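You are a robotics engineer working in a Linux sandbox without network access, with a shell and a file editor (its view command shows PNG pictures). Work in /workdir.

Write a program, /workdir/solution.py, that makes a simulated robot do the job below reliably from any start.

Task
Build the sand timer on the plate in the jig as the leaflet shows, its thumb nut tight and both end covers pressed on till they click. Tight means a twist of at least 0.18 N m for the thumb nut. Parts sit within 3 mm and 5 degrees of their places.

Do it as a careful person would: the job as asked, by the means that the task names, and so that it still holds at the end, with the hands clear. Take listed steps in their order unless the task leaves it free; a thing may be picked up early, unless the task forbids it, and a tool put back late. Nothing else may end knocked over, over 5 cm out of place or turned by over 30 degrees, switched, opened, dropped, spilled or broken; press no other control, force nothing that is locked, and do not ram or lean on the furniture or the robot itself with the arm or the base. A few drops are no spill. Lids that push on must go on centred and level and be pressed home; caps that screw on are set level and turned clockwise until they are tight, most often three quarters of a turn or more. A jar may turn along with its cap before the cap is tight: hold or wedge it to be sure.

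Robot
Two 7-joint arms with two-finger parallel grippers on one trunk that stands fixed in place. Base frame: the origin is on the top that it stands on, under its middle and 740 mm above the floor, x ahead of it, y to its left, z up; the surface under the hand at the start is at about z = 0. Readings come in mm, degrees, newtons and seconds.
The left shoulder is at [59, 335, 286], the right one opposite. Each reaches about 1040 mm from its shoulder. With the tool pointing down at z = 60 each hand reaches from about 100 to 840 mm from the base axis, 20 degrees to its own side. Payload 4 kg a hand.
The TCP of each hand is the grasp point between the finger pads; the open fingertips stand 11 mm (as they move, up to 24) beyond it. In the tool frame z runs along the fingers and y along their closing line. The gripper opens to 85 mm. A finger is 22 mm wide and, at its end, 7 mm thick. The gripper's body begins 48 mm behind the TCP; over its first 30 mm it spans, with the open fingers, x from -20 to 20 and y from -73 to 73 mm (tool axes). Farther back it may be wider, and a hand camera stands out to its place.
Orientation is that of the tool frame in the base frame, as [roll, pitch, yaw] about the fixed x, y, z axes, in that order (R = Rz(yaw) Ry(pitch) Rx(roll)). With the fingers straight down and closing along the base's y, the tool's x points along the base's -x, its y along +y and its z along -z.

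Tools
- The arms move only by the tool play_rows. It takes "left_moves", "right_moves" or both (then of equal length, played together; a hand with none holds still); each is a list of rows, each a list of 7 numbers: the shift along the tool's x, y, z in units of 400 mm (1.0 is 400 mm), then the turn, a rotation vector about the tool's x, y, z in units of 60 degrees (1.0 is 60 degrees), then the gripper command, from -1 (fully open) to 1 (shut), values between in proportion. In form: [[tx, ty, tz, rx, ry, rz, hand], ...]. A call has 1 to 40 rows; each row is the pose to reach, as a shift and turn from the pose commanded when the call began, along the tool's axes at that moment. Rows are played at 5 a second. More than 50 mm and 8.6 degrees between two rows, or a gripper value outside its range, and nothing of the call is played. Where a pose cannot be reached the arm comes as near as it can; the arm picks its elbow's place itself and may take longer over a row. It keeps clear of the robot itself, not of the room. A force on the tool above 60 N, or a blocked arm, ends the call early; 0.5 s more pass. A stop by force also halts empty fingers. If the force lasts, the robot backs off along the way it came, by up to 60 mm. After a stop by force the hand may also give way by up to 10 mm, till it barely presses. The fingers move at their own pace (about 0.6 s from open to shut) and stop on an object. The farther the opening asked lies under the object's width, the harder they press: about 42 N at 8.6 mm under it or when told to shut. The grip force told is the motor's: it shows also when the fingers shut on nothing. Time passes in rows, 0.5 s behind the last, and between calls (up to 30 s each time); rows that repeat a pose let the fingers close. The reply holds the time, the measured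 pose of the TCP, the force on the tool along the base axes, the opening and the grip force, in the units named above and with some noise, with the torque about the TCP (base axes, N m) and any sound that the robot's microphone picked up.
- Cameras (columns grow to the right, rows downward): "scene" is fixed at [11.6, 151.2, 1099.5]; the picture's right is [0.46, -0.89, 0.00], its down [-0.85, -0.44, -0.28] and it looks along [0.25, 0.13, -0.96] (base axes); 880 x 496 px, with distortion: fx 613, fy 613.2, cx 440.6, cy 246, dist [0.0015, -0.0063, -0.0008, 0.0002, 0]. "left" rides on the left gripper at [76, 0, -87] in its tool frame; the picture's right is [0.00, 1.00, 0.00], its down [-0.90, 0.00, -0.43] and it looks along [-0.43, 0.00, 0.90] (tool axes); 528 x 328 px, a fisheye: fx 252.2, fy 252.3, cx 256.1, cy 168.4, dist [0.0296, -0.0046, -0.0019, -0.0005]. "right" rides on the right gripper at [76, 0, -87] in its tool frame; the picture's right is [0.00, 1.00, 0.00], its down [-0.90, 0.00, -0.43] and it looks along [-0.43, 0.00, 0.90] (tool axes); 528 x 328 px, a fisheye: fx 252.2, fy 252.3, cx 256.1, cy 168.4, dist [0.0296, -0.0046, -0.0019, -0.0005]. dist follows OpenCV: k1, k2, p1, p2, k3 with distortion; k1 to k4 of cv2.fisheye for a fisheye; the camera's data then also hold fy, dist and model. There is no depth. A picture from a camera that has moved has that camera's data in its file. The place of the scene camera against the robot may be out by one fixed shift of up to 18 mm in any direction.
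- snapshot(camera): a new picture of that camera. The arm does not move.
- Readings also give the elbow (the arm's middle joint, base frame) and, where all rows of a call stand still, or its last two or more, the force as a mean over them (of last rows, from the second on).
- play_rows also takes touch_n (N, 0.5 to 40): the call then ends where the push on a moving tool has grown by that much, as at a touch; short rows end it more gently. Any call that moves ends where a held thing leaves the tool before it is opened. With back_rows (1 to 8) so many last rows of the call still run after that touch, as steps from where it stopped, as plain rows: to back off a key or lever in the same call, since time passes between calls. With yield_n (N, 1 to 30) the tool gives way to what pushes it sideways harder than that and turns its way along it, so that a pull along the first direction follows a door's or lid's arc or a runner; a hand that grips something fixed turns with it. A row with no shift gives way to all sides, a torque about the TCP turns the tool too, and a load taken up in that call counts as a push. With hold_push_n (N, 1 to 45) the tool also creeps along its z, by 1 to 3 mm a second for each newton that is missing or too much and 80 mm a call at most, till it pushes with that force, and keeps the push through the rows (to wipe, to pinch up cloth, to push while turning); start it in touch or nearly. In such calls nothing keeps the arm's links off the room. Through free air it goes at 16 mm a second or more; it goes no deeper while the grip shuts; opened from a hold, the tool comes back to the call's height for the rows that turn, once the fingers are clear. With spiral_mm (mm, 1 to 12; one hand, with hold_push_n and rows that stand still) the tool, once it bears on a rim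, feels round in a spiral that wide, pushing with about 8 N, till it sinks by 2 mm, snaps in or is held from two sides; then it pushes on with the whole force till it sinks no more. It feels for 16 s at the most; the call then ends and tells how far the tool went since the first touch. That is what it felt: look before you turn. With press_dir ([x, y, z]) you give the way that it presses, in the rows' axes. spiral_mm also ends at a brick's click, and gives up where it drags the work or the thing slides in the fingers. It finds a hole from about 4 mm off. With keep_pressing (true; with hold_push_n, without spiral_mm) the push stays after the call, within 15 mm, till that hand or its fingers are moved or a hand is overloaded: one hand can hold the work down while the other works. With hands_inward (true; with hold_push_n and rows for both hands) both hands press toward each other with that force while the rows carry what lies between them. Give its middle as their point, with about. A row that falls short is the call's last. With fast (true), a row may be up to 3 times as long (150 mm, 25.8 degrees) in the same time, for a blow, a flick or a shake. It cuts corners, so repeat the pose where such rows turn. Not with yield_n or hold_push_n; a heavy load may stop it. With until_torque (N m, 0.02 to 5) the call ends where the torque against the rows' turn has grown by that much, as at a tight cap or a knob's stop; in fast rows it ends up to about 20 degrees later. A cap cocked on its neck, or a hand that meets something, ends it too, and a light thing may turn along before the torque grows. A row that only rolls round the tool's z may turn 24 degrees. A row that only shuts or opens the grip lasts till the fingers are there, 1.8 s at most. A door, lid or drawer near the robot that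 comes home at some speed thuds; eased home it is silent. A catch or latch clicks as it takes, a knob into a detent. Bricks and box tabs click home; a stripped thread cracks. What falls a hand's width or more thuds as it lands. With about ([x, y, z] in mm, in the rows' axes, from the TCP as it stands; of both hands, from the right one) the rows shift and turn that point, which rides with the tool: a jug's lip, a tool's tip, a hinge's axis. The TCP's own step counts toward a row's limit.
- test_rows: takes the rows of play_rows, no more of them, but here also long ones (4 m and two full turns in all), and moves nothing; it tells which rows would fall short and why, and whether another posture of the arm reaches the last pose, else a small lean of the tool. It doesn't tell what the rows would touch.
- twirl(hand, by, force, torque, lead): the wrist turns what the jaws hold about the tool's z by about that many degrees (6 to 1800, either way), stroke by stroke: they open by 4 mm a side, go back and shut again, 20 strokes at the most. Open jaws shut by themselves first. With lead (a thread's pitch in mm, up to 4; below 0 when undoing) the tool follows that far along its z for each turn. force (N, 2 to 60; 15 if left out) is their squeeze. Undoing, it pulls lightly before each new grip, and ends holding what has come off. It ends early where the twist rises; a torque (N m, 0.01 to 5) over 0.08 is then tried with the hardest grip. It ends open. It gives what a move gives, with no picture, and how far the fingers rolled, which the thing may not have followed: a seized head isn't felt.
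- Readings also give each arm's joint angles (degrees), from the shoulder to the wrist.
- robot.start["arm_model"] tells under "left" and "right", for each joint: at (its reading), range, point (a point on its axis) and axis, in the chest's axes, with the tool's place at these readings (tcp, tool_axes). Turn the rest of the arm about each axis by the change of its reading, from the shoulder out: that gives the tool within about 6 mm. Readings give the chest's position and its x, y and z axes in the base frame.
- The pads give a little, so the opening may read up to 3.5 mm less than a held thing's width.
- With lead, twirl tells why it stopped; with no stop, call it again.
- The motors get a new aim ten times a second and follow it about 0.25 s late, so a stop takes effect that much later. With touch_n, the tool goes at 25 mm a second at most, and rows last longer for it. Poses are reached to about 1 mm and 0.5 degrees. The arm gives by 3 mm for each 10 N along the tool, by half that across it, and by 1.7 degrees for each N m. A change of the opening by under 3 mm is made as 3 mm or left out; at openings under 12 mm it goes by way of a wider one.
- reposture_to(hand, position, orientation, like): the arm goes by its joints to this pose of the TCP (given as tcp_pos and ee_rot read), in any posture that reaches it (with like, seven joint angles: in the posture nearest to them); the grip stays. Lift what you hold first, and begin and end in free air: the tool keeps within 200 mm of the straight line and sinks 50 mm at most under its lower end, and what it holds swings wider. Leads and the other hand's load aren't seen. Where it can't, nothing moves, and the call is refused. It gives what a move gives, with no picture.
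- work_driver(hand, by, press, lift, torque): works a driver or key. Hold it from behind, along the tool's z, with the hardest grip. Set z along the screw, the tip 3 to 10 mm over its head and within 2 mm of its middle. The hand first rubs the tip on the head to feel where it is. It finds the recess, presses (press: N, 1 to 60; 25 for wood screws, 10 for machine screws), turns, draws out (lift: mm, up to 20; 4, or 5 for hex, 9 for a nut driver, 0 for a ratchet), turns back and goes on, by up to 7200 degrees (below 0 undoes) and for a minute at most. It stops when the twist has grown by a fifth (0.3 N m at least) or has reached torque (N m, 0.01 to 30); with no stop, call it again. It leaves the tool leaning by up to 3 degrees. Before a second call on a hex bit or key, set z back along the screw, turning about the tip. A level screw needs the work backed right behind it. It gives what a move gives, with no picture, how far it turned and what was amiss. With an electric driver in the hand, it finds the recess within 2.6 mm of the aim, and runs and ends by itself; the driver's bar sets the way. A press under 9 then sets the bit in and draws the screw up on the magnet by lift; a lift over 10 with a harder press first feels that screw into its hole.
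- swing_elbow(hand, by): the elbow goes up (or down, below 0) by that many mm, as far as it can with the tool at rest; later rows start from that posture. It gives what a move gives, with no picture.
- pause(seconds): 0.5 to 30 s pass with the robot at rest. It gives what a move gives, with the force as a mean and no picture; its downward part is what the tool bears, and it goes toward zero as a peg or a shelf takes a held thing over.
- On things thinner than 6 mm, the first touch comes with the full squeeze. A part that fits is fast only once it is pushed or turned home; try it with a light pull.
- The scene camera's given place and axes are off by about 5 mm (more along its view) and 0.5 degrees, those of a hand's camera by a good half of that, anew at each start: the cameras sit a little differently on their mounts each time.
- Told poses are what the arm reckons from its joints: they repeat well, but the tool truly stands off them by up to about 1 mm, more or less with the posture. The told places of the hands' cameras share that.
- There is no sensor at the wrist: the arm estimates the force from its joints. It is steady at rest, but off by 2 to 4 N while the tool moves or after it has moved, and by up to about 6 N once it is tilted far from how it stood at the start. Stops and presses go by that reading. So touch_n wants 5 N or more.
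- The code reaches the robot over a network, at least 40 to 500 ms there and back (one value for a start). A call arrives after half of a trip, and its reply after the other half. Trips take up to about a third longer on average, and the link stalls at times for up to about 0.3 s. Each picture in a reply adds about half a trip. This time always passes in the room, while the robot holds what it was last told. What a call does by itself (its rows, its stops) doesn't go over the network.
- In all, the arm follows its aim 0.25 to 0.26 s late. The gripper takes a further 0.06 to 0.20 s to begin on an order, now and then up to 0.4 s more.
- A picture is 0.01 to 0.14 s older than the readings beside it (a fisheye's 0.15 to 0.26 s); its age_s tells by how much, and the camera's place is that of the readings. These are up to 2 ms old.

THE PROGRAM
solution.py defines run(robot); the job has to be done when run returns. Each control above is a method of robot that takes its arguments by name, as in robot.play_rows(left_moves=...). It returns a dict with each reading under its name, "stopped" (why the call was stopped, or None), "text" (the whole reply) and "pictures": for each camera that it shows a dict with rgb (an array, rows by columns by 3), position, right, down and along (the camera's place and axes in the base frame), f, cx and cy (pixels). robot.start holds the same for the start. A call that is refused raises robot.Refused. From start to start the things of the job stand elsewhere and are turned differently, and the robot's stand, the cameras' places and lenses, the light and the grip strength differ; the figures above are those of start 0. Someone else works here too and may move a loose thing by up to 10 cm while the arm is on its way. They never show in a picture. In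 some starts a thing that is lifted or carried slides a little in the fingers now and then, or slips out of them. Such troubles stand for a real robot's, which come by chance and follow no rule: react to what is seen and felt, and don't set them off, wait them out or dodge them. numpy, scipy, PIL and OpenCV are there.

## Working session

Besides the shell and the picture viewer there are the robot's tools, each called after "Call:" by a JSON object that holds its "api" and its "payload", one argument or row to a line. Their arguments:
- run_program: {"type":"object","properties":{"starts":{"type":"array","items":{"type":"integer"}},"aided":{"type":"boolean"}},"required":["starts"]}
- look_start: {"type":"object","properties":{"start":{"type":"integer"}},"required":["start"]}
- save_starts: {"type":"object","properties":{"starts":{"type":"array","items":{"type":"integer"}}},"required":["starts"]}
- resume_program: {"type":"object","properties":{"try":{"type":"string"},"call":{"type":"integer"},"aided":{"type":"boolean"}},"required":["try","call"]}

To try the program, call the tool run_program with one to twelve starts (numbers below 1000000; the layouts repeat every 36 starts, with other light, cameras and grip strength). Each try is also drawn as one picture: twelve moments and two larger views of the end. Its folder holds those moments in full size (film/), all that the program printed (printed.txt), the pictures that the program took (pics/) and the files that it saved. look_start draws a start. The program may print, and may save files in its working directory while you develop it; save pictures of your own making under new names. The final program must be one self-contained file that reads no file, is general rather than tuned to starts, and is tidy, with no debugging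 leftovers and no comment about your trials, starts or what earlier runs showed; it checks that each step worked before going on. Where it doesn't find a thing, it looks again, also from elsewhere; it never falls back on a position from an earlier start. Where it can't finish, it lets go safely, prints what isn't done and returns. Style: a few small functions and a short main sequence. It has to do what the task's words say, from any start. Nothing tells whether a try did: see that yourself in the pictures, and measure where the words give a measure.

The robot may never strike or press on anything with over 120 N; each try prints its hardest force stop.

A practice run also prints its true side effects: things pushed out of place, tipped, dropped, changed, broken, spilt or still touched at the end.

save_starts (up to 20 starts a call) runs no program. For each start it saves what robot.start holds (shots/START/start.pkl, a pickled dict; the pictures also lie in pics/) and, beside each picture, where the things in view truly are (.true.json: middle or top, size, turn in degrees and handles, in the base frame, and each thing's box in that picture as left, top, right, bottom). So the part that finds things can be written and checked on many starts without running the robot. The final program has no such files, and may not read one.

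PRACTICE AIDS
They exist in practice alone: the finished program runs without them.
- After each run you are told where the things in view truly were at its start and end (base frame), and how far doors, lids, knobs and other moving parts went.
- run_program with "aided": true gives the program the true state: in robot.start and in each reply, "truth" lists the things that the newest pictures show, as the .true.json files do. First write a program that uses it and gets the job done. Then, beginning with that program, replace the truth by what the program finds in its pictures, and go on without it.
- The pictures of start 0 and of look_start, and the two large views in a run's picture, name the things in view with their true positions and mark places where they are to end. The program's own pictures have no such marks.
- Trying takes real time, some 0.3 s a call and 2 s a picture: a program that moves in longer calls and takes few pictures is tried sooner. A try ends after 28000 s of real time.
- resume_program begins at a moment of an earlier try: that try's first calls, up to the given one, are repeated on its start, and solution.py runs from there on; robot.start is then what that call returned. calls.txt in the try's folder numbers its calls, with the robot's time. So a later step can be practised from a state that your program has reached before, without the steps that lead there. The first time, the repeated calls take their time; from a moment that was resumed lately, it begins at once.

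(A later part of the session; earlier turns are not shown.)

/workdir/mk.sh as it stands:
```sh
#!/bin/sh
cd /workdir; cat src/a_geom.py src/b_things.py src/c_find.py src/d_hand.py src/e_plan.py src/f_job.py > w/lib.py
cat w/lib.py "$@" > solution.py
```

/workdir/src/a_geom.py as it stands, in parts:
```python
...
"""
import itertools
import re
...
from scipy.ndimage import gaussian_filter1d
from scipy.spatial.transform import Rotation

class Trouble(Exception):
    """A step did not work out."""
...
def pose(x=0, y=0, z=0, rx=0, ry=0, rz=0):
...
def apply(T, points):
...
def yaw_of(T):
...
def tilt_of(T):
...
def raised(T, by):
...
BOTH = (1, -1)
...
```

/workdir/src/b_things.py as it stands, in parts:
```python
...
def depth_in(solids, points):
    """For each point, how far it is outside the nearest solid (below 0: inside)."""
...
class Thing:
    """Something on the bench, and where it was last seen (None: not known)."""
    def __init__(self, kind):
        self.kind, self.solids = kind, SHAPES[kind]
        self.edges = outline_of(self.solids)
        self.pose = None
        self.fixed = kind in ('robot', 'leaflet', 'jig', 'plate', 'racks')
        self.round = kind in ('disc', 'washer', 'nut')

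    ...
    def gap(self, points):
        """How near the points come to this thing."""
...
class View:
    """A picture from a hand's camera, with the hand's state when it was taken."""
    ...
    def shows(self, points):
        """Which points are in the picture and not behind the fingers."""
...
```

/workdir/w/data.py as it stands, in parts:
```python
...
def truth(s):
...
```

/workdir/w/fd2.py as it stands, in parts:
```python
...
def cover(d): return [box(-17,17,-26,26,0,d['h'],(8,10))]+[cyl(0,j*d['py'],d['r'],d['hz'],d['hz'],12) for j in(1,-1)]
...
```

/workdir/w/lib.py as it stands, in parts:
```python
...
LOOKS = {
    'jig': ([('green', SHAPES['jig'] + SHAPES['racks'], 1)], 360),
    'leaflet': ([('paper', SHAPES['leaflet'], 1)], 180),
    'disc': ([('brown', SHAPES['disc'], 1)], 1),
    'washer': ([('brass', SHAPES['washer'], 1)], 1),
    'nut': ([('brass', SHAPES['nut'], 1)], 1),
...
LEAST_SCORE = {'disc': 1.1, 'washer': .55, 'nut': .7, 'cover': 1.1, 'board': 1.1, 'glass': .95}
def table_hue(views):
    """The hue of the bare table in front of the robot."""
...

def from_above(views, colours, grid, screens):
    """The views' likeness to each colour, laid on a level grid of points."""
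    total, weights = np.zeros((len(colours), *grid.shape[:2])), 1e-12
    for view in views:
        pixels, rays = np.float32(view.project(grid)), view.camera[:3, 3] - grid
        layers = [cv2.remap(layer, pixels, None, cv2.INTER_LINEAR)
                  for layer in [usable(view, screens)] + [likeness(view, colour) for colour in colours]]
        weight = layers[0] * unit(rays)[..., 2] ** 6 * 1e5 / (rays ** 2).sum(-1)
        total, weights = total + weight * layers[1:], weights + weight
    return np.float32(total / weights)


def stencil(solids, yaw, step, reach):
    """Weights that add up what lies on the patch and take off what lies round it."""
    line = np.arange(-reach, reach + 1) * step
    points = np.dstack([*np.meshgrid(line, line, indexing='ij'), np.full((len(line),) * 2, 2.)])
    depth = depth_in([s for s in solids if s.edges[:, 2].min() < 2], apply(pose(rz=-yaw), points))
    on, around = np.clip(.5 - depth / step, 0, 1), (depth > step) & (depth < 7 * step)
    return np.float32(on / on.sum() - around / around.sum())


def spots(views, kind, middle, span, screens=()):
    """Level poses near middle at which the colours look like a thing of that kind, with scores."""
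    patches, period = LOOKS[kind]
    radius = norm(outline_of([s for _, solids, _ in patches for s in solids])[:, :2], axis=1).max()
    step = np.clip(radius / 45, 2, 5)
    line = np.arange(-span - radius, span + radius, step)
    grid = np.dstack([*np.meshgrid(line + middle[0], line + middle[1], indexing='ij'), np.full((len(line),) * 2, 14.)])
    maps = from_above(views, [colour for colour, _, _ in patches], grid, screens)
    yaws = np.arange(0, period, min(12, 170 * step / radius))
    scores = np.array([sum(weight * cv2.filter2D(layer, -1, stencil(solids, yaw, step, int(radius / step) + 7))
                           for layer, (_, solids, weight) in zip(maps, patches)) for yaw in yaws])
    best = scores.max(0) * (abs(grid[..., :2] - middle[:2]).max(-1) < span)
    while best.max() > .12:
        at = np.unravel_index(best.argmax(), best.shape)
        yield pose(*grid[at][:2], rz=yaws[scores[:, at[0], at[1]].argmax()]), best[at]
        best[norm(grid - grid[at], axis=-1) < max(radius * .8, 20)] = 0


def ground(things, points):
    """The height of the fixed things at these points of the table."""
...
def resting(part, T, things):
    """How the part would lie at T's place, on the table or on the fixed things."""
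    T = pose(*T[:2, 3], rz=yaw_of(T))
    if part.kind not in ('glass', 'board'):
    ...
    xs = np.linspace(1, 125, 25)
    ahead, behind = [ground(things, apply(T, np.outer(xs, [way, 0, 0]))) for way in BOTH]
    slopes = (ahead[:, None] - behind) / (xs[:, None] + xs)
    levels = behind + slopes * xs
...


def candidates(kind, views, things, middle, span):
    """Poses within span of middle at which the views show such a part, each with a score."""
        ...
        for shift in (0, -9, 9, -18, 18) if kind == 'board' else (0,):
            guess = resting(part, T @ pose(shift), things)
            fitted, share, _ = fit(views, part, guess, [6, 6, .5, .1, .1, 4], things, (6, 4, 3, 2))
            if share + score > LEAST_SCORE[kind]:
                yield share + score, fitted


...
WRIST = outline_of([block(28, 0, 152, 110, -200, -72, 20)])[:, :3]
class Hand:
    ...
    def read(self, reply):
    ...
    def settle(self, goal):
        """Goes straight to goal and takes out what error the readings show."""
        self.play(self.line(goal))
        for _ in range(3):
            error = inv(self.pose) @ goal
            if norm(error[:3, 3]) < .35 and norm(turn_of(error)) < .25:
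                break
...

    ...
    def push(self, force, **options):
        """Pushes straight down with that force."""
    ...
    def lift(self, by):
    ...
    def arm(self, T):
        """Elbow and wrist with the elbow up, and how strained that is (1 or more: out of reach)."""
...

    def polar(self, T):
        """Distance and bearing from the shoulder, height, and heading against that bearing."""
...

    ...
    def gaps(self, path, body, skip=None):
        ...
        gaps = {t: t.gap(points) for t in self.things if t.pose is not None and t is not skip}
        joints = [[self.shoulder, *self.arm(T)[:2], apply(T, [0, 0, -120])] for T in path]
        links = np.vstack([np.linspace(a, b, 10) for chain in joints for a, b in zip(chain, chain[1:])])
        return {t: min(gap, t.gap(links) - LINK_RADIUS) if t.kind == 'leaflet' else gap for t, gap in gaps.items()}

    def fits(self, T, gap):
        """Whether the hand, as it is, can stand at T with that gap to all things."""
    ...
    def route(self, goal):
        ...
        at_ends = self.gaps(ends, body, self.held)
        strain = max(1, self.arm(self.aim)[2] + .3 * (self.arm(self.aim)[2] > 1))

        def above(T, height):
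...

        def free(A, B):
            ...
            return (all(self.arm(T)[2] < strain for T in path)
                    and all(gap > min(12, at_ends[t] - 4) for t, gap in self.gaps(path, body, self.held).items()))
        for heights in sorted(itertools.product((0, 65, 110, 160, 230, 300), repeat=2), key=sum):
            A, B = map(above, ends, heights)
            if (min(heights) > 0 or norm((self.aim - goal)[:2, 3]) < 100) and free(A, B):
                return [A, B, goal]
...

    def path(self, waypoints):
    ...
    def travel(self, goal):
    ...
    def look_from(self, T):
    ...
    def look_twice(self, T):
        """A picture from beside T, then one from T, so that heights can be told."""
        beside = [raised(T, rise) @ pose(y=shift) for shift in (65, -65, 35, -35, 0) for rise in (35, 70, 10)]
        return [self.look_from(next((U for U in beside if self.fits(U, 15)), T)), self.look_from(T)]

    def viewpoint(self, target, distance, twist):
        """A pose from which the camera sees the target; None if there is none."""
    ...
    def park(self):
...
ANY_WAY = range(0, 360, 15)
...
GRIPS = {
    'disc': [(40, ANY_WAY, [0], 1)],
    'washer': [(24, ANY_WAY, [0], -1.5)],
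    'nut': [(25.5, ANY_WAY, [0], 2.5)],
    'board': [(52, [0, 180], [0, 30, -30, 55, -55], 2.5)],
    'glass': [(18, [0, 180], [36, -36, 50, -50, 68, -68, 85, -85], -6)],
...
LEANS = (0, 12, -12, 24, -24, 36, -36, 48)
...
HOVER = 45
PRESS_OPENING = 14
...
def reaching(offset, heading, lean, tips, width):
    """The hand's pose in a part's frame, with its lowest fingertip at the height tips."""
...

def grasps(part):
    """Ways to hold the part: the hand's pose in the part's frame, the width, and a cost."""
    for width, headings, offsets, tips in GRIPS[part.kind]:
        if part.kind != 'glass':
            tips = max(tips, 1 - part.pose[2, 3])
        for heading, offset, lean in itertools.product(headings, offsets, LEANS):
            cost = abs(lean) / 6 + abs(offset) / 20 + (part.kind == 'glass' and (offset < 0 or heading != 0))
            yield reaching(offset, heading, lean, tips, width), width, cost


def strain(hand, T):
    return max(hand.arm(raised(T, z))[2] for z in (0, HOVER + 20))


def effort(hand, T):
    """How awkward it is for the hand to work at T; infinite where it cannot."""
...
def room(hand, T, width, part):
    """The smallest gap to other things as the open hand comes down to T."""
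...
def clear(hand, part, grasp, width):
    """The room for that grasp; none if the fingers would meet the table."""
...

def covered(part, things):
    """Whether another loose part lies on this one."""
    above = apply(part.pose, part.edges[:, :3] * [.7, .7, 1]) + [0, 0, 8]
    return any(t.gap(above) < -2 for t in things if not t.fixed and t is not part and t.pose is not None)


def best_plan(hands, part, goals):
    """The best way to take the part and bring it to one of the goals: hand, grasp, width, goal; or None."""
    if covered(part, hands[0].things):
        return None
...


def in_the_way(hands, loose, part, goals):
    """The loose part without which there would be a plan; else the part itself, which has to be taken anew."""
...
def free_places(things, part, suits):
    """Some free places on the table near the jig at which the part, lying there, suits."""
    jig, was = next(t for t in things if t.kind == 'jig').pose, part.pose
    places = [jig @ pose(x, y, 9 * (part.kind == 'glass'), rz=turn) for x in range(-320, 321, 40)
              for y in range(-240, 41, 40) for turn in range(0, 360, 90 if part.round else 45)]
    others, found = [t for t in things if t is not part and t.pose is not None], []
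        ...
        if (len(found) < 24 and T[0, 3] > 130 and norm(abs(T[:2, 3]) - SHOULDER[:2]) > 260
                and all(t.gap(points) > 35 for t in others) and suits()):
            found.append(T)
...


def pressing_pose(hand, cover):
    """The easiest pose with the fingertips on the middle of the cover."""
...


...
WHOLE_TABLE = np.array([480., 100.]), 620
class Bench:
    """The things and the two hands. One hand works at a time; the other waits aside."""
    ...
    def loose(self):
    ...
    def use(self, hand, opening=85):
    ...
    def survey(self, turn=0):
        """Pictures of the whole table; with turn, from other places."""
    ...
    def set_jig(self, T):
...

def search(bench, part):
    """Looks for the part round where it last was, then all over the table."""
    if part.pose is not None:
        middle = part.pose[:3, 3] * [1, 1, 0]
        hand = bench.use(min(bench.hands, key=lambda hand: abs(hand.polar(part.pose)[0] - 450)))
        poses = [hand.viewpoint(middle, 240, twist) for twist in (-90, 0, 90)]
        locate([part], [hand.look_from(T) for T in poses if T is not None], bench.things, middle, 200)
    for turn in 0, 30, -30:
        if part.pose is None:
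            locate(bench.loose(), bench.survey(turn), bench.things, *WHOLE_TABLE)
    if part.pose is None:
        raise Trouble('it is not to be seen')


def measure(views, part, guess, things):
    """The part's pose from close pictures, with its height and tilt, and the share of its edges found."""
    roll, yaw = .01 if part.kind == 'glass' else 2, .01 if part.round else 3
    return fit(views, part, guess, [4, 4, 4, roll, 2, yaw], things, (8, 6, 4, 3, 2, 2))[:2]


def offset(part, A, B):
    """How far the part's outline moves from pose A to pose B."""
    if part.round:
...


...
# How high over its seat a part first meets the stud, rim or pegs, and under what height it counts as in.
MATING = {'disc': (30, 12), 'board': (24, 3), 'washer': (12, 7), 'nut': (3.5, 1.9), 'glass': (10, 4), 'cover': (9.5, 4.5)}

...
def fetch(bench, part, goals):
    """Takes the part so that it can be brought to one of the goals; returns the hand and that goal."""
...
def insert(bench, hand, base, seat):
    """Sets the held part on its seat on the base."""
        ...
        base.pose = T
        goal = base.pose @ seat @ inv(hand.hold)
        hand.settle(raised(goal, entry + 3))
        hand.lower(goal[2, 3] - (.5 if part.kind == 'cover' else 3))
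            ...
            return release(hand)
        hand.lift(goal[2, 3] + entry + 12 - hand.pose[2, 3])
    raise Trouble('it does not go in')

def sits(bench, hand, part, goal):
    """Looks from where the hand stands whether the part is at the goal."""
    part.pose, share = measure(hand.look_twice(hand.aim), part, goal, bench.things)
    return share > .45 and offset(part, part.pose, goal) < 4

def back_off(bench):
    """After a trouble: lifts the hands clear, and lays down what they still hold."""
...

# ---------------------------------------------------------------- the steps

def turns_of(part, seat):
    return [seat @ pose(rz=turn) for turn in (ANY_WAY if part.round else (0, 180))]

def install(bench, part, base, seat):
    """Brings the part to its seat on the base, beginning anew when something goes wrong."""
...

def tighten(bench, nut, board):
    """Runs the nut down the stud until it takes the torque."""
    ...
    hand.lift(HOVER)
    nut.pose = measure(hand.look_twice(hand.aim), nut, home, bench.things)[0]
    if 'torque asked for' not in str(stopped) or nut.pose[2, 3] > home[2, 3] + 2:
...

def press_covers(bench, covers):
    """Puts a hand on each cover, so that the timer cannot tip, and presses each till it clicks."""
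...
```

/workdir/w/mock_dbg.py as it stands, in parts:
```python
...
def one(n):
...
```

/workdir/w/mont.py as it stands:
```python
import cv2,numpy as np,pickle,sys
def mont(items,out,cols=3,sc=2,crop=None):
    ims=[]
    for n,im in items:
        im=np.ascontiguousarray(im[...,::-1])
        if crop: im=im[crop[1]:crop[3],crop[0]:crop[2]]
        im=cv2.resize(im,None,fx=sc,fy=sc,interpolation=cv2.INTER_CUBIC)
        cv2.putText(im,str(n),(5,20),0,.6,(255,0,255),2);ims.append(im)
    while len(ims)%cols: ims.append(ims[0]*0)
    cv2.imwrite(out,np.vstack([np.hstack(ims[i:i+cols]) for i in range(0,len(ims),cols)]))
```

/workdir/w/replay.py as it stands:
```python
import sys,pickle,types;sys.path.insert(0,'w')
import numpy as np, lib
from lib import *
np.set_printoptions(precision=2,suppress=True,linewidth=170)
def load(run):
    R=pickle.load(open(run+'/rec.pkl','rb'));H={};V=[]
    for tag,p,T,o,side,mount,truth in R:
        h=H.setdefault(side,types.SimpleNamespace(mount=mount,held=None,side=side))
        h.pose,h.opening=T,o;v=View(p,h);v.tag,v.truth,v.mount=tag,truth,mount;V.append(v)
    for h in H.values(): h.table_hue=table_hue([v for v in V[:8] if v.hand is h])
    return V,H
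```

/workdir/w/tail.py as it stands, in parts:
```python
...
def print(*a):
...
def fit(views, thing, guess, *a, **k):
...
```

View /workdir/w/sheet0.png

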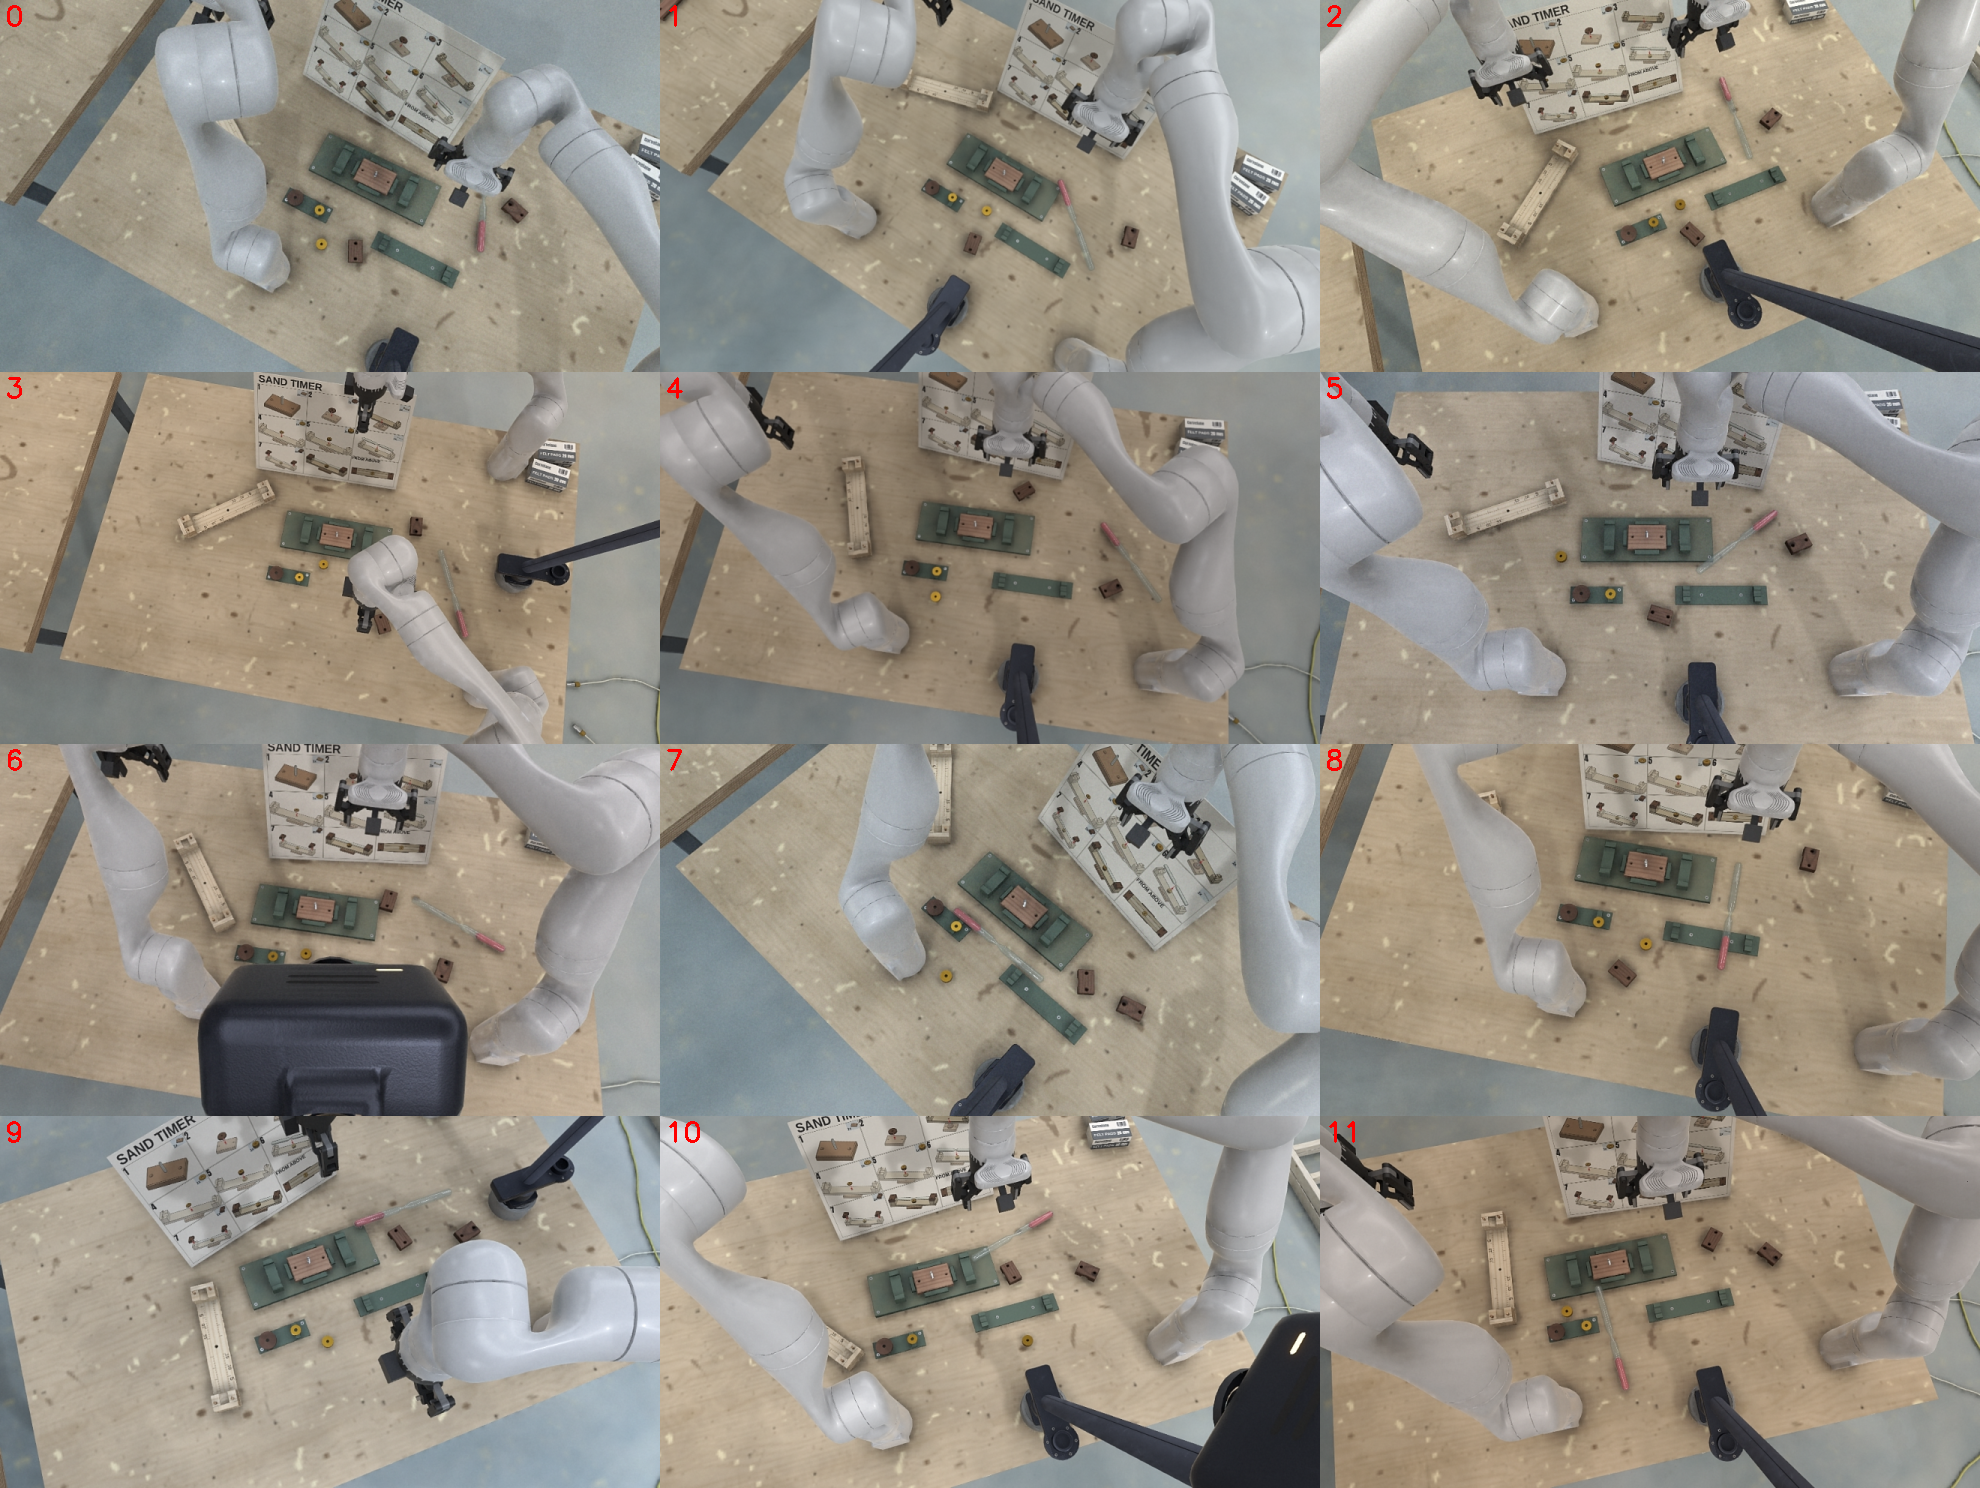

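```bash
cd /workdir && cat > w/edit.py <<'EOF'
def sub(p,a,b):
    p='src/'+p+'.py' if '/' not in p else p
    s=open(p).read();assert s.count(a)==1,(p,a,s.count(a));open(p,'w').write(s.replace(a,b))
def between(p,a,b,new):
    p='src/'+p+'.py';s=open(p).read();i=s.index(a);j=s.index(b,i+1) if b else len(s);open(p,'w').write(s[:i]+new+s[j:])
EOF
python3 - <<'EOF'
import sys;sys.path.insert(0,'w')
from edit import *
# --- finding
sub('c_find',"def spots(views, kind, middle, span, screens=()):","def spots(views, kind, middle, span, height=14, screens=()):")
sub('c_find',"""    grid = np.dstack([*np.meshgrid(line + middle[0], line + middle[1], indexing='ij'), np.full((len(line),) * 2, 14.)])
""","""    grid = level_grid(line) + [*middle[:2], height]
""")
sub('c_find',"""    line = np.arange(-reach, reach + 1) * step
    points = np.dstack([*np.meshgrid(line, line, indexing='ij'), np.full((len(line),) * 2, 2.)])
    depth = depth_in([s for s in solids if s.edges[:, 2].min() < 2], apply(pose(rz=-yaw), points))
""","""    points = apply(pose(z=2, rz=-yaw), level_grid(np.arange(-reach, reach + 1) * step))
    depth = depth_in([s for s in solids if s.edges[:, 2].min() < 2], points)
""")
sub('c_find',"def from_above(",'''def level_grid(line):
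    return np.dstack(np.meshgrid(line, line, [0.], indexing='ij'))


def from_above(''')
sub('c_find',"""    ahead, behind = [ground(things, apply(T, np.outer(xs, [way, 0, 0]))) for way in BOTH]
""","""    ahead, behind = [np.max([ground(things, apply(T, np.outer(xs, [way, 0, 0]) + [0, y, 0])) for y in (-4, 4)], 0)
                     for way in BOTH]
""")
between('c_find','def candidates(',None,'''def candidates(kind, views, things, middle, span, height):
    """Poses within span of middle at which the views show such a part, each with a score."""
    part, screens = Thing(kind), [t for t in things if t.kind == 'leaflet']
    slack = [6, 6, 6, .01, 3, 4] if kind == 'glass' else [6, 6, .5, .1, .1, 4]
    for T, score in itertools.islice(spots(views, kind, middle, span, height, screens), 5):
        for shift in (0, -9, 9, -18, 18) if kind == 'board' else (0,):
            fitted, share, _ = fit(views, part, resting(part, T @ pose(shift), things), slack, things, (6, 4, 3, 2))
            if share + score > LEAST_SCORE[kind]:
                yield share + score, fitted


def locate(parts, views, things, middle, span, heights=(14,)):
    """Finds the parts in the views, surest first; those that are not seen get no pose."""
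    for part in parts:
        part.pose = None
    found = [(score, kind, T) for kind in {part.kind for part in parts} for height in heights
             for score, T in candidates(kind, views, things, middle, span, height)]
    for _, kind, T in sorted(found, key=lambda item: -item[0]):
        lost = [part for part in parts if part.kind == kind and part.pose is None]
        taken = [t for t in things if t.kind in LOOKS and t.pose is not None
                 and LOOKS[t.kind][0][0][0] == LOOKS[kind][0][0][0] and norm((t.pose - T)[:2, 3]) < 15]
        if lost and not taken:
            lost[0].pose = T


''')
# --- hands
sub('d_hand',"""        strain = max(1, self.arm(self.aim)[2] + .3 * (self.arm(self.aim)[2] > 1))
""","""        strain = max(1, *[self.arm(T)[2] + .3 * (self.arm(T)[2] > 1) for T in ends])
        distance = norm((self.aim - goal)[:2, 3])
        least = 0 if distance < 100 else 65 if self.held or distance < 300 else 110
        margin = 25 if self.held and self.held.kind in ('glass', 'board') else 12
""")
sub('d_hand',"gap > min(12, at_ends[t] - 4)","gap > min(margin, at_ends[t] - 4)")
sub('d_hand',"if (min(heights) > 0 or norm((self.aim - goal)[:2, 3]) < 100) and free(A, B):","if min(heights) >= least and free(A, B):")
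sub('d_hand',"""        joints = [[self.shoulder, *self.arm(T)[:2], apply(T, [0, 0, -120])] for T in path]
        links = np.vstack([np.linspace(a, b, 10) for chain in joints for a, b in zip(chain, chain[1:])])
""","""        links = np.vstack([self.links(T) for T in path])
""")
sub('d_hand',"    def polar(self, T):",'''    def links(self, T):
        """Points along the arm."""
        joints = [self.shoulder, *self.arm(T)[:2], apply(T, [0, 0, -120])]
        return np.vstack([np.linspace(a, b, 10) for a, b in zip(joints, joints[1:])])

    def polar(self, T):''')
sub('d_hand',"if self.fits(U, 15)), T)","if self.fits(U, 20)), T)")
# --- planning
between('e_plan','def covered(','def best_plan(','''def covered(part, things):
    """Whether the board or a loose part is over this one."""
    inner = part.edges[:, :3] - 4 * np.sign(part.edges[:, :3]) * [1, 1, 0]
    above = np.vstack([apply(raised(part.pose, z), inner) for z in (10, 20)])
    return any(t.gap(above) < -2 for t in things
               if t is not part and t.pose is not None and (t.kind == 'board' or not t.fixed))


''')
between('e_plan','def pressing_pose(',None,'''def pressing_poses(hand, cover):
    """Poses with the fingertips on the middle of the cover, with their costs."""
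    poses = [(abs(lean) / 3, cover.pose @ reaching(0, heading, lean, 17, PRESS_OPENING))
             for heading in range(0, 360, 30) for lean in LEANS[:5]]
    return [(cost + effort(hand, T), hand, T) for cost, T in poses
            if strain(hand, T) < .97 and room(hand, T, PRESS_OPENING, cover) > 3]


def pressing_plans(hands, covers):
    """For either way to share the covers out, the easiest poses that keep the arms apart; the better first."""
    def cost(pair):
        apart = cdist(*[np.vstack([hand.links(T), apply(T, WRIST[::4])]) for _, hand, T in pair]).min()
        return pair[0][0] + pair[1][0] + max(0, 220 - apart) / 10
    plans = [min(itertools.product(*map(pressing_poses, hands, order)), key=cost, default=None)
             for order in (covers, covers[::-1])]
    return [sorted([(hand, T) for _, hand, T in plan], key=lambda item: -item[1][0, 3])
            for plan in sorted(filter(None, plans), key=cost)]


''')
sub('a_geom',"from scipy.spatial.transform","from scipy.spatial.distance import cdist\nfrom scipy.spatial.transform")
# --- job
sub('f_job',"for T in poses if T is not None], bench.things, middle, 200)","for T in poses if T is not None], bench.things, middle, 200, (14, 55))")
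between('f_job','def measure(','def offset(','''def measure(views, part, guess, things):
    """The part's pose from close pictures, and the share of its edges that the last of them shows."""
    roll, yaw = .01 if part.kind == 'glass' else 2, .01 if part.round else 3
    T = fit(views, part, guess, [4, 4, 4, roll, 2, yaw], things, (8, 6, 4, 3, 2, 2))[0]
    return T, fit(views[-1:], part, T, [.1] * 6, things, (2,))[1]


''')
sub('f_job',"'glass': (10, 4)","'glass': (20, 4)")
sub('f_job',"""    for _ in range(3):
        views = hand.look_twice(raised(base.pose @ seat @ inv(hand.hold), entry + 12))
""","""    hover = entry + (12 if part.round else 20)
    for shift in 0, 0, 2, -2:
        views = hand.look_twice(raised(base.pose @ seat @ inv(hand.hold), hover))
""")
sub('f_job',"        goal = base.pose @ seat @ inv(hand.hold)\n","        goal = base.pose @ seat @ pose(shift) @ inv(hand.hold)\n")
sub('f_job',"hand.lift(goal[2, 3] + entry + 12 - hand.pose[2, 3])","hand.lift(goal[2, 3] + hover - hand.pose[2, 3])")
sub('f_job',"return share > .45 and offset(part, part.pose, goal) < 4","return share > .45 and offset(part, part.pose, goal) < (6 if part.kind == 'glass' else 4)")
sub('f_job',"def tighten(",'''def clear_jig(bench):
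    """Moves aside what would be caught under the board."""
    board = bench['board']
    for part in bench.loose():
        if part is not board and part.pose is not None:
            points = apply(inv(bench['jig'].pose) @ part.pose, part.edges[:, :3]) * [1, 1, 0]
            if depth_in(board.solids, points).min() < 10:
                attempt(bench, part, move_aside, None)


def tighten(''')
between('f_job','def install(','def clear_jig(','''def attempt(bench, part, action, *details):
    """Does the action with the part, beginning anew when something goes wrong."""
    for _ in range(6):
        try:
            return action(bench, part, *details)
        except Trouble as trouble:
            print(f'{part.kind}: {trouble}; looking again')
            back_off(bench)
            search(bench, part)
    raise Trouble(f'the {part.kind} could not be handled')


def install(bench, part, base, seat):
    """Brings the part to its seat on the base, first making way for the hand if need be."""
    seats = [base.pose @ seat @ pose(rz=turn) for turn in (ANY_WAY if part.round else (0, 180))]
    for _ in range(3):
        hand, goal = fetch(bench, part, seats)
        if hand:
            break
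        obstacle = in_the_way(bench.hands, bench.loose(), part, seats)
        attempt(bench, obstacle, move_aside, seats if obstacle is part else None)
    else:
        raise Trouble('there is no way to take it')
    seat = inv(base.pose) @ goal
    insert(bench, hand, base, seat)
    goal = base.pose @ seat
    if not any(sits(bench, hand, part, goal, rise) for rise in (0, 30)):
        raise Trouble('it does not sit right')
    part.pose, part.fixed = goal, True


''')
between('f_job','def turns_of(','def attempt(','')
sub('f_job',"def sits(bench, hand, part, goal):","def sits(bench, hand, part, goal, rise):")
sub('f_job',"measure(hand.look_twice(hand.aim), part, goal, bench.things)","measure(hand.look_twice(raised(hand.aim, rise)), part, goal, bench.things)")
sub('f_job',"nut.pose = measure(hand.look_twice(hand.aim), nut, home","nut.pose = measure(hand.look_twice(raised(T, HOVER)), nut, home")
between('f_job','def press_covers(',None,'''def press_pair(bench, plan):
    """Puts a hand on each cover, so that the timer cannot tip, and presses each; counts the clicks."""
    for hand, T in plan:
        hand.jaws = PRESS_OPENING
        hand.travel(raised(T, 25))
        hand.settle(raised(T, 2))
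    rows = {key: moves for hand in bench.hands for key, moves in hand.rows([hand.aim] * 8).items()}
    reply = bench.robot.play_rows(**rows, hold_push_n=5)
    clicks = 0
    for hand in bench.hands:
        hand.read(reply)
        hand.aim = hand.pose
        clicks += any(re.search('heard.*(snap|click)', hand.push(force)['text']) for force in (24, 32, 42))
        hand.push(5)
    return clicks


def press_covers(bench, covers):
    clicks = 0
    for plan in pressing_plans(bench.hands, covers) * 2:
        withdraw(bench)
        try:
            clicks += press_pair(bench, plan)
        except Trouble as trouble:
            print(f'covers: {trouble}; trying another way')
        if clicks >= len(covers):
            return
    raise Trouble('a cover did not click')


def run(robot):
    bench = Bench(robot)
    plate, board, nut = bench['plate'], bench['board'], bench['nut']
    covers = [thing for thing in bench.things if thing.kind == 'cover']
    steps = [
        ('find the parts', take_stock),
        ('clear the jig', clear_jig),
        ('spacer disc', attempt, bench['disc'], install, plate, pose(z=26)),
        ('scale board', attempt, board, install, plate, pose(z=32)),
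        ('washer', attempt, bench['washer'], install, board, pose(z=12)),
        ('thumb nut on the stud', attempt, nut, install, board, pose(z=20.7)),
        ('thumb nut tight', tighten, nut, board),
        ('sand glass', attempt, bench['glass'], install, board, pose(z=39)),
        ('first cover', attempt, covers[0], install, board, pose(123, 0, 40.2)),
        ('second cover', attempt, covers[1], install, board, pose(-123, 0, 40.2)),
        ('covers pressed home', press_covers, covers)]
    try:
        while steps:
            steps[0][1](bench, *steps[0][2:])
            steps.pop(0)
    except (Trouble, robot.Refused) as trouble:
        print(f'Stopped: {trouble}. Not done:', ', '.join(step[0] for step in steps))
    withdraw(bench)
''')
sub('f_job',"# ---------------------------------------------------------------- the steps",'''def withdraw(bench):
    """Takes both hands away; either may have to wait for the other."""
    back_off(bench)
    for hand in bench.hands * 2:
        with contextlib.suppress(Trouble):
            hand.park()


# ---------------------------------------------------------------- the steps''')
sub('a_geom',"import itertools","import contextlib\nimport itertools")
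EOF
./mk.sh w/tail.py; OMP_NUM_THREADS=1 timeout 570 python3 w/mock_dbg.py; cat w/t.py | head -30
```

```text
0 9s 1076 di:r12 bo:l12@-0 wa:r nu:r gl:l@-36 co:l co:r
1 7s 1013 di:r bo:l@-0 wa:r nu:r gl:l@36 co:r co:r
2 6s 972 di:r bo:l12@0 wa:r nu:r gl:r@36 co:l co:l36(gap3)
3 12s 1098 di:l bo:r24@-0 wa:l nu:l gl:r@36 co:l co:r
4 7s 1008 di:r bo:l12@0 wa:r nu:r gl:l@36 co:l co:l
5 6s 1065 di:r bo:l@-0 wa:r nu:r gl:l@36 co:l co:r
6 10s 1008 di:r bo:l12@-0 wa:r nu:r gl:l@36 co:l co:l
7 10s 1102 di:r bo:l@-0 wa:r nu:r12 gl:r@36 co:l co:r
8 10s 992 di:r bo:l12@0 wa:r nu:r gl:r@36(gap4) co:r co:r12
9 15s 1117 di:l bo:r36@33 aside bo:r24@30 wa:l nu:l gl:l@36 co:r(gap1) co:r
10 12s 586 !!glass: the glass is out of reach; looking again !!glass: the glass is out of reach; looking again !!glass: the glass is out of reach; looking again !!glass: the glass is out of reach; looking again !!glass: the glass is out of reach; looking again !!glass: the glass is out of reach; looking again !!Stopped: the glass could not be handled. Not done: clear the jig, spac
11 7s 1017 di:r bo:l12@-0 wa:r nu:r gl:r@36 co:l co:l
12 6s 1011 di:r bo:l12@0 wa:r nu:r gl:l@36 co:r co:r
13 8s 1087 di:r bo:l12@0 gl:r@36 aside wa:r nu:r gl:r@36 co:l co:r
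14 14s 1166 gl:l@-36 aside di:l bo:r@-0 wa:l nu:l gl:l@36 co:r36w34 aside co:l12 co:l
15 11s 1144 gl:l12@-35 aside di:r bo:l12@0 wa:r nu:l gl:l@36 co:l co:l36
16 12s 1109 di:r12 bo:l12@0 wa:r nu:r12 gl:r@-36 co:l co:r
17 8s 1060 di:r bo:l24@-0 wa:r nu:r gl:r@36 co:l co:r
18 14s 576 !!glass: the glass is out of reach; looking again !!glass: the glass is out of reach; looking again !!glass: the glass is out of reach; looking again !!glass: the glass is out of reach; looking again !!glass: the glass is out of reach; looking again !!glass: the glass is out of reach; looking again !!Stopped: the glass could not be handled. Not done: clear the jig, spac
19 9s 1051 di:r bo:l12@0 wa:r nu:r gl:l@50 co:l co:r
20 10s 945 di:r bo:r@0 wa:r nu:r gl:l@36 co:l(gap3) co:l(gap3)
21 8s 1088 di:l bo:r@-0 gl:r@-36 aside wa:l nu:l gl:r@-36 co:r48 co:l
22 5s 997 di:r bo:l@-0 wa:r nu:r gl:l@50 co:l co:l
23 6s 1060 di:r bo:l@0 wa:r nu:r gl:l@-36 co:l co:r24
24 8s 1166 gl:l@-36 aside di:l bo:r@0 wa:l nu:r gl:l@-36 co:r co:r
25 13s 1185 di:r bo:l@0 wa:r nu:r gl:l@85 co:l co:r12w34 aside co:l
26 7s 1069 di:r bo:l12@0 wa:r nu:r gl:l@36 co:l co:r24
27 7s 1171 gl:l@-36 aside di:r bo:l12@0 wa:r nu:l gl:l@-36 co:l co:r24
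28 8s 982 gl:l12@-37 aside di:r bo:r@-0 wa:r nu:r gl:l@-36 co:l co:l24
29 10s 1000 di:r bo:l12@0 wa:r nu:r gl:l@36 co:l co:l
30 8s 1091 di:l bo:l@-0 wa:r nu:r gl:r@36 co:l24 co:r12
31 9s 1035 di:r bo:l@0 wa:r nu:l gl:r@36 co:r co:l
32 9s 1090 di:r bo:l12@0 wa:r nu:l gl:r@36 co:l co:l
33 8s 1065 di:r bo:l12@0 wa:r nu:l gl:r@-36 co:r co:l
34 10s 1130 gl:l@68 aside di:r bo:l12@0 wa:r nu:r gl:l@36 co:l co:r
35 12s 997 di:l bo:l@-0 wa:l nu:r gl:l@36 co:l24 co:l12w34 aside co:l
from data import *
import time
from multiprocessing import Pool
def one(s):
    cv2.setNumThreads(1)
    V=views(s);tr=truth(s);out=f'{s:2d}';t0=time.time()
    lf=Thing('leaflet');lf.pose=tr['leaflet'][0]
    for kind in sys.argv[1].split(','):
        c=list(itertools.islice(spots(V,kind,np.array([480,100.]),620,[] if kind in('jig','leaflet') else [lf]),4));out+=f' | {kind[:2]}'
        for T,sc in c:
            U=min(tr.get(kind,[pose(x=9999)]),key=lambda U:norm((U-T)[:2,3]));e=norm((U-T)[:2,3]);per=LOOKS[kind][1]
            a=abs((yaw_of(T)-yaw_of(U)+per/2)%per-per/2)
            out+=f' {sc:.2f}'+(f'({e:.0f},{a:.0f})' if e<(60 if kind in('leaflet','board','glass') else 12) else '')
    return out+f' {time.time()-t0:.0f}s'
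with Pool(2) as p:
    for o in p.imap(one,range(36)): print(o)
```

```bash
cd /workdir && cat > w/t5.py <<'EOF'
from data import *
for n in map(int,sys.argv[1:]):
    class R: start=pickle.load(open(f'shots/{n}/start.pkl','rb'))
    b=Bench(R);tr=truth(n);b.set_jig(tr['jig'][0]);b['leaflet'].pose=tr['leaflet'][0]
    for p in b.loose(): p.pose=tr[p.kind].pop()
    g=b['glass'];T=resting(g,g.pose,b.things);print(T[:3,3],tilt_of(T),g.pose[:3,3]);T[2,3]=g.pose[2,3];g.pose=T
    print('covered',covered(g,b.things));P=free_places(b.things,g,lambda:True)
    print([(int(T[0,3]),int(T[1,3]),round(yaw_of(T))) for T in P])
    print(sorted([(round(c+effort(h,g.pose@G),1),h.side,round(clear(h,g,G,w),1)) for h in b.hands for G,w,c in grasps(g)])[:8])
EOF
OMP_NUM_THREADS=1 python3 w/t5.py 10 18
```

```text
[432.   -67.    16.37] 3.378620904948534 [432. -67.  16.]
covered False
[]
[(np.float64(2.2), 'left', 22.0), (np.float64(2.9), 'left', np.float64(18.3)), (np.float64(3.0), 'left', 22.0), (np.float64(3.2), 'right', 22.0), (np.float64(3.5), 'right', np.float64(18.3)), (np.float64(3.6), 'left', np.float64(7.4)), (np.float64(3.7), 'right', 22.0), (np.float64(3.8), 'right', 22.0)]
[290.   -57.    19.17] 2.8265132750543236 [290. -57.  19.]
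covered False
[]
[(np.float64(2.9), 'right', np.float64(2.7)), (np.float64(3.3), 'left', np.float64(2.7)), (np.float64(3.5), 'right', np.float64(7.3)), (np.float64(3.9), 'left', np.float64(3.4)), (np.float64(4.0), 'left', np.float64(2.7)), (np.float64(4.1), 'right', np.float64(3.6)), (np.float64(4.3), 'right', np.float64(17.0)), (np.float64(4.4), 'right', np.float64(2.7))]
```

```bash
cd /workdir && python3 - <<'EOF'
import sys;sys.path.insert(0,'w')
from edit import *
sub('e_plan',"for x in range(-320, 321, 40)\n              for y in range(-240, 41, 40) for turn in range(0, 360, 90 if part.round else 45)]","for x in range(-390, 391, 30)\n              for y in range(-230, 71, 30) for turn in range(0, 360, 90 if part.round else 30)]")
sub('e_plan',"t.gap(points) > 35","t.gap(points) > 25")
EOF
./mk.sh w/tail.py; OMP_NUM_THREADS=1 python3 w/t5.py 10 18 | cut -c1-500;  OMP_NUM_THREADS=1 timeout 570 python3 w/mock_dbg.py 9 10 13 14 15 18 21 24 25 27 28 34 35
cat > w/t6.py <<'EOF'
from data import *
import time
from multiprocessing import Pool
def views(s):
    V,m=pickle.load(open(f'data/survey{s}.pkl','rb'))
    H={k:types.SimpleNamespace(mount=m[k],held=None) for k in m};out=[]
    for tag,p,T,o,side in V:
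        H[side].pose,H[side].opening=T,o;out.append(View(p,H[side]))
    for h in H.values(): h.table_hue=table_hue([v for v in out if v.hand is h])
    return out
def one(s):
    cv2.setNumThreads(1)
    V=views(s);tr=truth(s);things=[Thing(k) for k in('jig','plate','racks','leaflet')]
    for t in things: t.pose=tr['leaflet' if t.kind=='leaflet' else 'jig'][0]
    out=f'{s}:'
    for sc,T in candidates('glass',V,things,*WHOLE_TABLE,14):
        E=inv(tr['glass'][0])@T;out+=f' {sc:.2f}'+(f'{E[:3,3].round().astype(int)}{yaw_of(E):.0f}' if norm(E[:3,3])<60 else 'X')
    return out
with Pool(2) as p: print('; '.join(p.imap(one,range(36))))
EOF
OMP_NUM_THREADS=1 python3 w/t6.py
```

```text
[432.   -67.    16.37] 3.378620904948534 [432. -67.  16.]
covered False
[(410, -80, 30), (410, -80, -150), (440, -79, 60), (440, -79, -120), (440, -110, 0), (440, -110, 60), (440, -110, 180), (440, -110, -120), (410, -140, 60), (410, -140, -120), (440, -140, 0), (440, -140, 60), (440, -140, 180), (440, -140, -120), (410, -170, -90), (410, -170, -30), (410, -170, 60), (410, -170, 90), (410, -170, 150), (410, -170, -120), (440, -170, -90), (440, -170, -30), (440, -170, 60), (440, -170, 90)]
[(np.float64(2.2), 'left', 22.0), (np.float64(2.9), 'left', np.float64(18.3)), (np.float64(3.0), 'left', 22.0), (np.float64(3.2), 'right', 22.0), (np.float64(3.5), 'right', np.float64(18.3)), (np.float64(3.6), 'left', np.float64(7.4)), (np.float64(3.7), 'right', 22.0), (np.float64(3.8), 'right', 22.0)]
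[290.   -57.    19.17] 2.8265132750543236 [290. -57.  19.]
covered False
[(250, -140, -90), (250, -140, 90), (310, 129, -180), (310, 129, 0), (430, 160, -90), (430, 160, 90), (280, 129, -180), (280, 129, 0), (490, 160, -180), (490, 160, 0), (249, 129, -180), (249, 129, 0), (760, -109, -30), (760, -109, 150), (760, -139, -30), (760, -139, 150), (790, -109, -180), (790, -109, -30), (790, -109, 0), (790, -109, 150), (790, -139, -180), (790, -139, -60), (790, -139, -30), (790, -139, 0)]
[(np.float64(2.9), 'right', np.float64(2.7)), (np.float64(3.3), 'left', np.float64(2.7)), (np.float64(3.5), 'right', np.float64(7.3)), (np.float64(3.9), 'left', np.float64(3.4)), (np.float64(4.0), 'left', np.float64(2.7)), (np.float64(4.1), 'right', np.float64(3.6)), (np.float64(4.3), 'right', np.float64(17.0)), (np.float64(4.4), 'right', np.float64(2.7))]
9 11s 1116 di:l bo:r36@33 aside bo:r24@30 wa:l nu:l gl:l@36 co:r(gap1) co:r
10 6s 1145 gl:l@36 aside di:r bo:l12@0 wa:r nu:l12 gl:l@36 co:l co:l
13 6s 1066 di:r bo:l12@0 gl:r@36 aside wa:r nu:r gl:r@36 co:l co:r
14 12s 1143 gl:l@-36 aside di:l bo:r@-0 wa:l nu:l gl:l@-36 co:r36w34 aside co:l12 co:l
15 9s 1179 gl:l@-50 aside di:r bo:l12@0 wa:r nu:l gl:r@36 co:l co:l36
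18 9s 1253 gl:r@50 aside di:l bo:l12@0 wa:l nu:r gl:r@36 co:l co:r
21 7s 1088 di:l bo:r@-0 gl:r@-36 aside wa:l nu:l gl:r@-36 co:r48 co:l
24 10s 1162 gl:l@-36 aside di:l bo:r@0 wa:l nu:r gl:l@-36 co:r co:r
25 15s 1181 di:r bo:l@0 wa:r nu:r gl:l@85 co:l co:r12w34 aside co:l
27 8s 1175 gl:l@-36 aside di:r bo:l12@0 wa:r nu:l gl:l@-36 co:l co:r24
28 10s 1030 gl:l12@-37 aside di:r bo:r@-0 wa:r nu:r gl:l@-36 co:l co:l24
34 10s 1127 gl:l@68 aside di:r bo:l12@0 wa:r nu:r gl:l@36 co:l co:r
35 9s 996 di:l bo:l@-0 wa:l nu:r gl:l@36 co:l24 co:l12w34 aside co:l
0: 1.47[ 1  4 -3]0; 1: 1.50[ 4 -2 -4]0; 2: 1.48[-1  0  1]0; 3: 1.60[ 0 -3  6]0 1.06X; 4: 1.38[2 1 6]0; 5: 1.51[ 2  1 -2]-0; 6: 1.64[-2  1  0]1 0.96X; 7: 1.36[ 1 -1 -4]-0; 8: 1.45[-4  0  3]0; 9: 1.56[ 5  3 -1]-1 1.03X; 10: 1.47[-1  1  2]-0 0.98X; 11: 1.16[-8  0  3]0 0.98X; 12: 1.40[ 6 -4 -8]0; 13: 1.60[-2 -3  0]0; 14: 1.39[-1  2  0]-0; 15: 1.04[4 3 4]-0; 16: 1.51[-1  5 -4]0; 17: 1.28[ 0 -3  4]-0; 18: 1.34[ 0  2 -5]-0; 19: 1.43[ 3  1 -2]0; 20: 1.09[-3 -4 -6]0; 21: 1.13[ 2 -5 -2]-1; 22: 1.47[-4  0 -6]-0; 23: 1.20[10 -5 -6]-0; 24: 1.53[ 5 -4 -2]0 0.98X; 25: 1.34[-5  2  0]-0; 26: 1.36[ 2  5 -6]-0; 27: 1.05[-4  0  5]0; 28: 1.33[4 4 2]-0 1.06X; 29: 1.30[-1 -1 -1]-1; 30: 1.44[ 0 -3  0]0; 31: 1.30[2 1 0]0; 32: 1.59[ 3  1 -2]-0; 33: 1.58[-3  2 -5]-0; 34: 1.30[ 4 -4 -2]0; 35: 1.42[-3 -1 -3]0
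```

```bash
cd /workdir && python3 - <<'EOF'
import sys;sys.path.insert(0,'w')
from edit import *
sub('c_find',"    slack = [6, 6, 6, .01, 3, 4] if kind == 'glass' else [6, 6, .5, .1, .1, 4]\n","")
sub('c_find',"""            fitted, share, _ = fit(views, part, resting(part, T @ pose(shift), things), slack, things, (6, 4, 3, 2))
""","""            guess = resting(part, T @ pose(shift), things)
            fitted, share, _ = fit(views, part, guess, [6, 6, .5, .1, .1, 4], things, (6, 4, 3, 2))
""")
between('e_plan','def grasps(','def strain(','''def grasps(part):
    """Ways to hold the part: the hand's pose in the part's frame, the width, and a cost."""
    for width, headings, offsets, tips in GRIPS[part.kind]:
        for heading, offset, lean in itertools.product(headings, offsets, LEANS):
            cost = abs(lean) / 6 + abs(offset) / 20 + (part.kind == 'glass' and (offset < 0 or heading != 0))
            over_table = 1 - apply(part.pose, [offset, 0, 0])[2]
            yield reaching(offset, heading, lean, max(tips, over_table), width), width, cost


''')
between('f_job','def search(','def measure(','''def search(bench, part):
    """Looks for the part round where it last was; all over the table if that fails, and every third time."""
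    part.searches += 1
    if part.pose is not None and part.searches % 3:
        middle = part.pose[:3, 3] * [1, 1, 0]
        hand = bench.use(min(bench.hands, key=lambda hand: abs(hand.polar(part.pose)[0] - 450)))
        poses = [hand.viewpoint(middle, 240, twist) for twist in (-90, 0, 90)]
        locate([part], [hand.look_from(T) for T in poses if T is not None], bench.things, middle, 200, (14, 55))
        if part.pose is not None:
            return
    for turn in 0, 30, -30:
        locate(bench.loose(), bench.survey(turn), bench.things, *WHOLE_TABLE)
        if part.pose is not None:
            return
    raise Trouble(f'the {part.kind} is not to be seen')


''')
sub('b_things',"        self.pose = None\n","        self.pose, self.searches = None, 0\n")
EOF
./mk.sh w/tail.py; OMP_NUM_THREADS=1 python3 w/t6.py; cat > w/t7.py <<'EOF'
from replay import *
V,H=load('runs/017_start5')
for v in V[42:44]: v.hand.mount=v.mount
G=Thing('glass')
for g in pose(363.6,-104.7,9.2,rz=-50.8),pose(363.6,-104.7,24,rz=-50.8)@pose(ry=-2):
    T,s=measure(V[42:44],G,g,());print(T[:3,3],tilt_of(T),s)
EOF
OMP_NUM_THREADS=1 python3 w/t7.py
```

```text
0: 1.43[ 1  4 -2]0; 1: 1.46[ 4 -2 -1]0; 2: 1.44[-1 -1  0]0; 3: 1.42[ 0 -2  1]1; 4: 1.24[2 3 0]0; 5: 1.49[ 2  1 -1]-0; 6: 1.63[-2  1  0]1; 7: 1.32[ 1 -2  0]-0; 8: 1.37[-2  0  1]-0; 9: 1.51[5 3 0]-1; 10: 1.46[-1  1  1]-0; 11: 1.16[-5  1  0]1; 12: 1.27[ 4 -3  0]0; 13: 1.52[-2 -2 -2]0; 14: 1.27[-2  2  2]-0; 15:; 16: 1.45[-1  5 -2]0; 17: 1.25[ 0 -3  1]-1; 18: 1.23[ 0  1 -1]-0; 19: 1.42[ 4  1 -1]0; 20: 0.98[-3 -5  0]0; 21: 1.14[ 1 -5 -1]-1; 22: 1.23[-3  0 -2]0; 23: 1.07[10 -3 -2]-1; 24: 1.43[ 5 -4  1]1; 25: 1.34[-5  2  0]-1; 26: 1.18[ 2  5 -3]-0; 27: 1.03[-4  0  1]-0; 28: 1.28[5 4 0]-1 1.00X; 29: 1.29[-1  0  1]-0; 30: 1.42[ 0 -2  0]0; 31: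 1.30[ 2  1 -1]0; 32: 1.59[3 1 0]-0; 33: 1.48[-3  2 -2]-0; 34: 1.30[ 4 -4 -1]0; 35: 1.41[-2 -1 -1]-0
[ 362.34 -104.45   15.81] 2.7172210657527396 0.9476744186046512
[ 362.37 -104.51   16.48] 3.0675380609274425 0.9529411764705882
```

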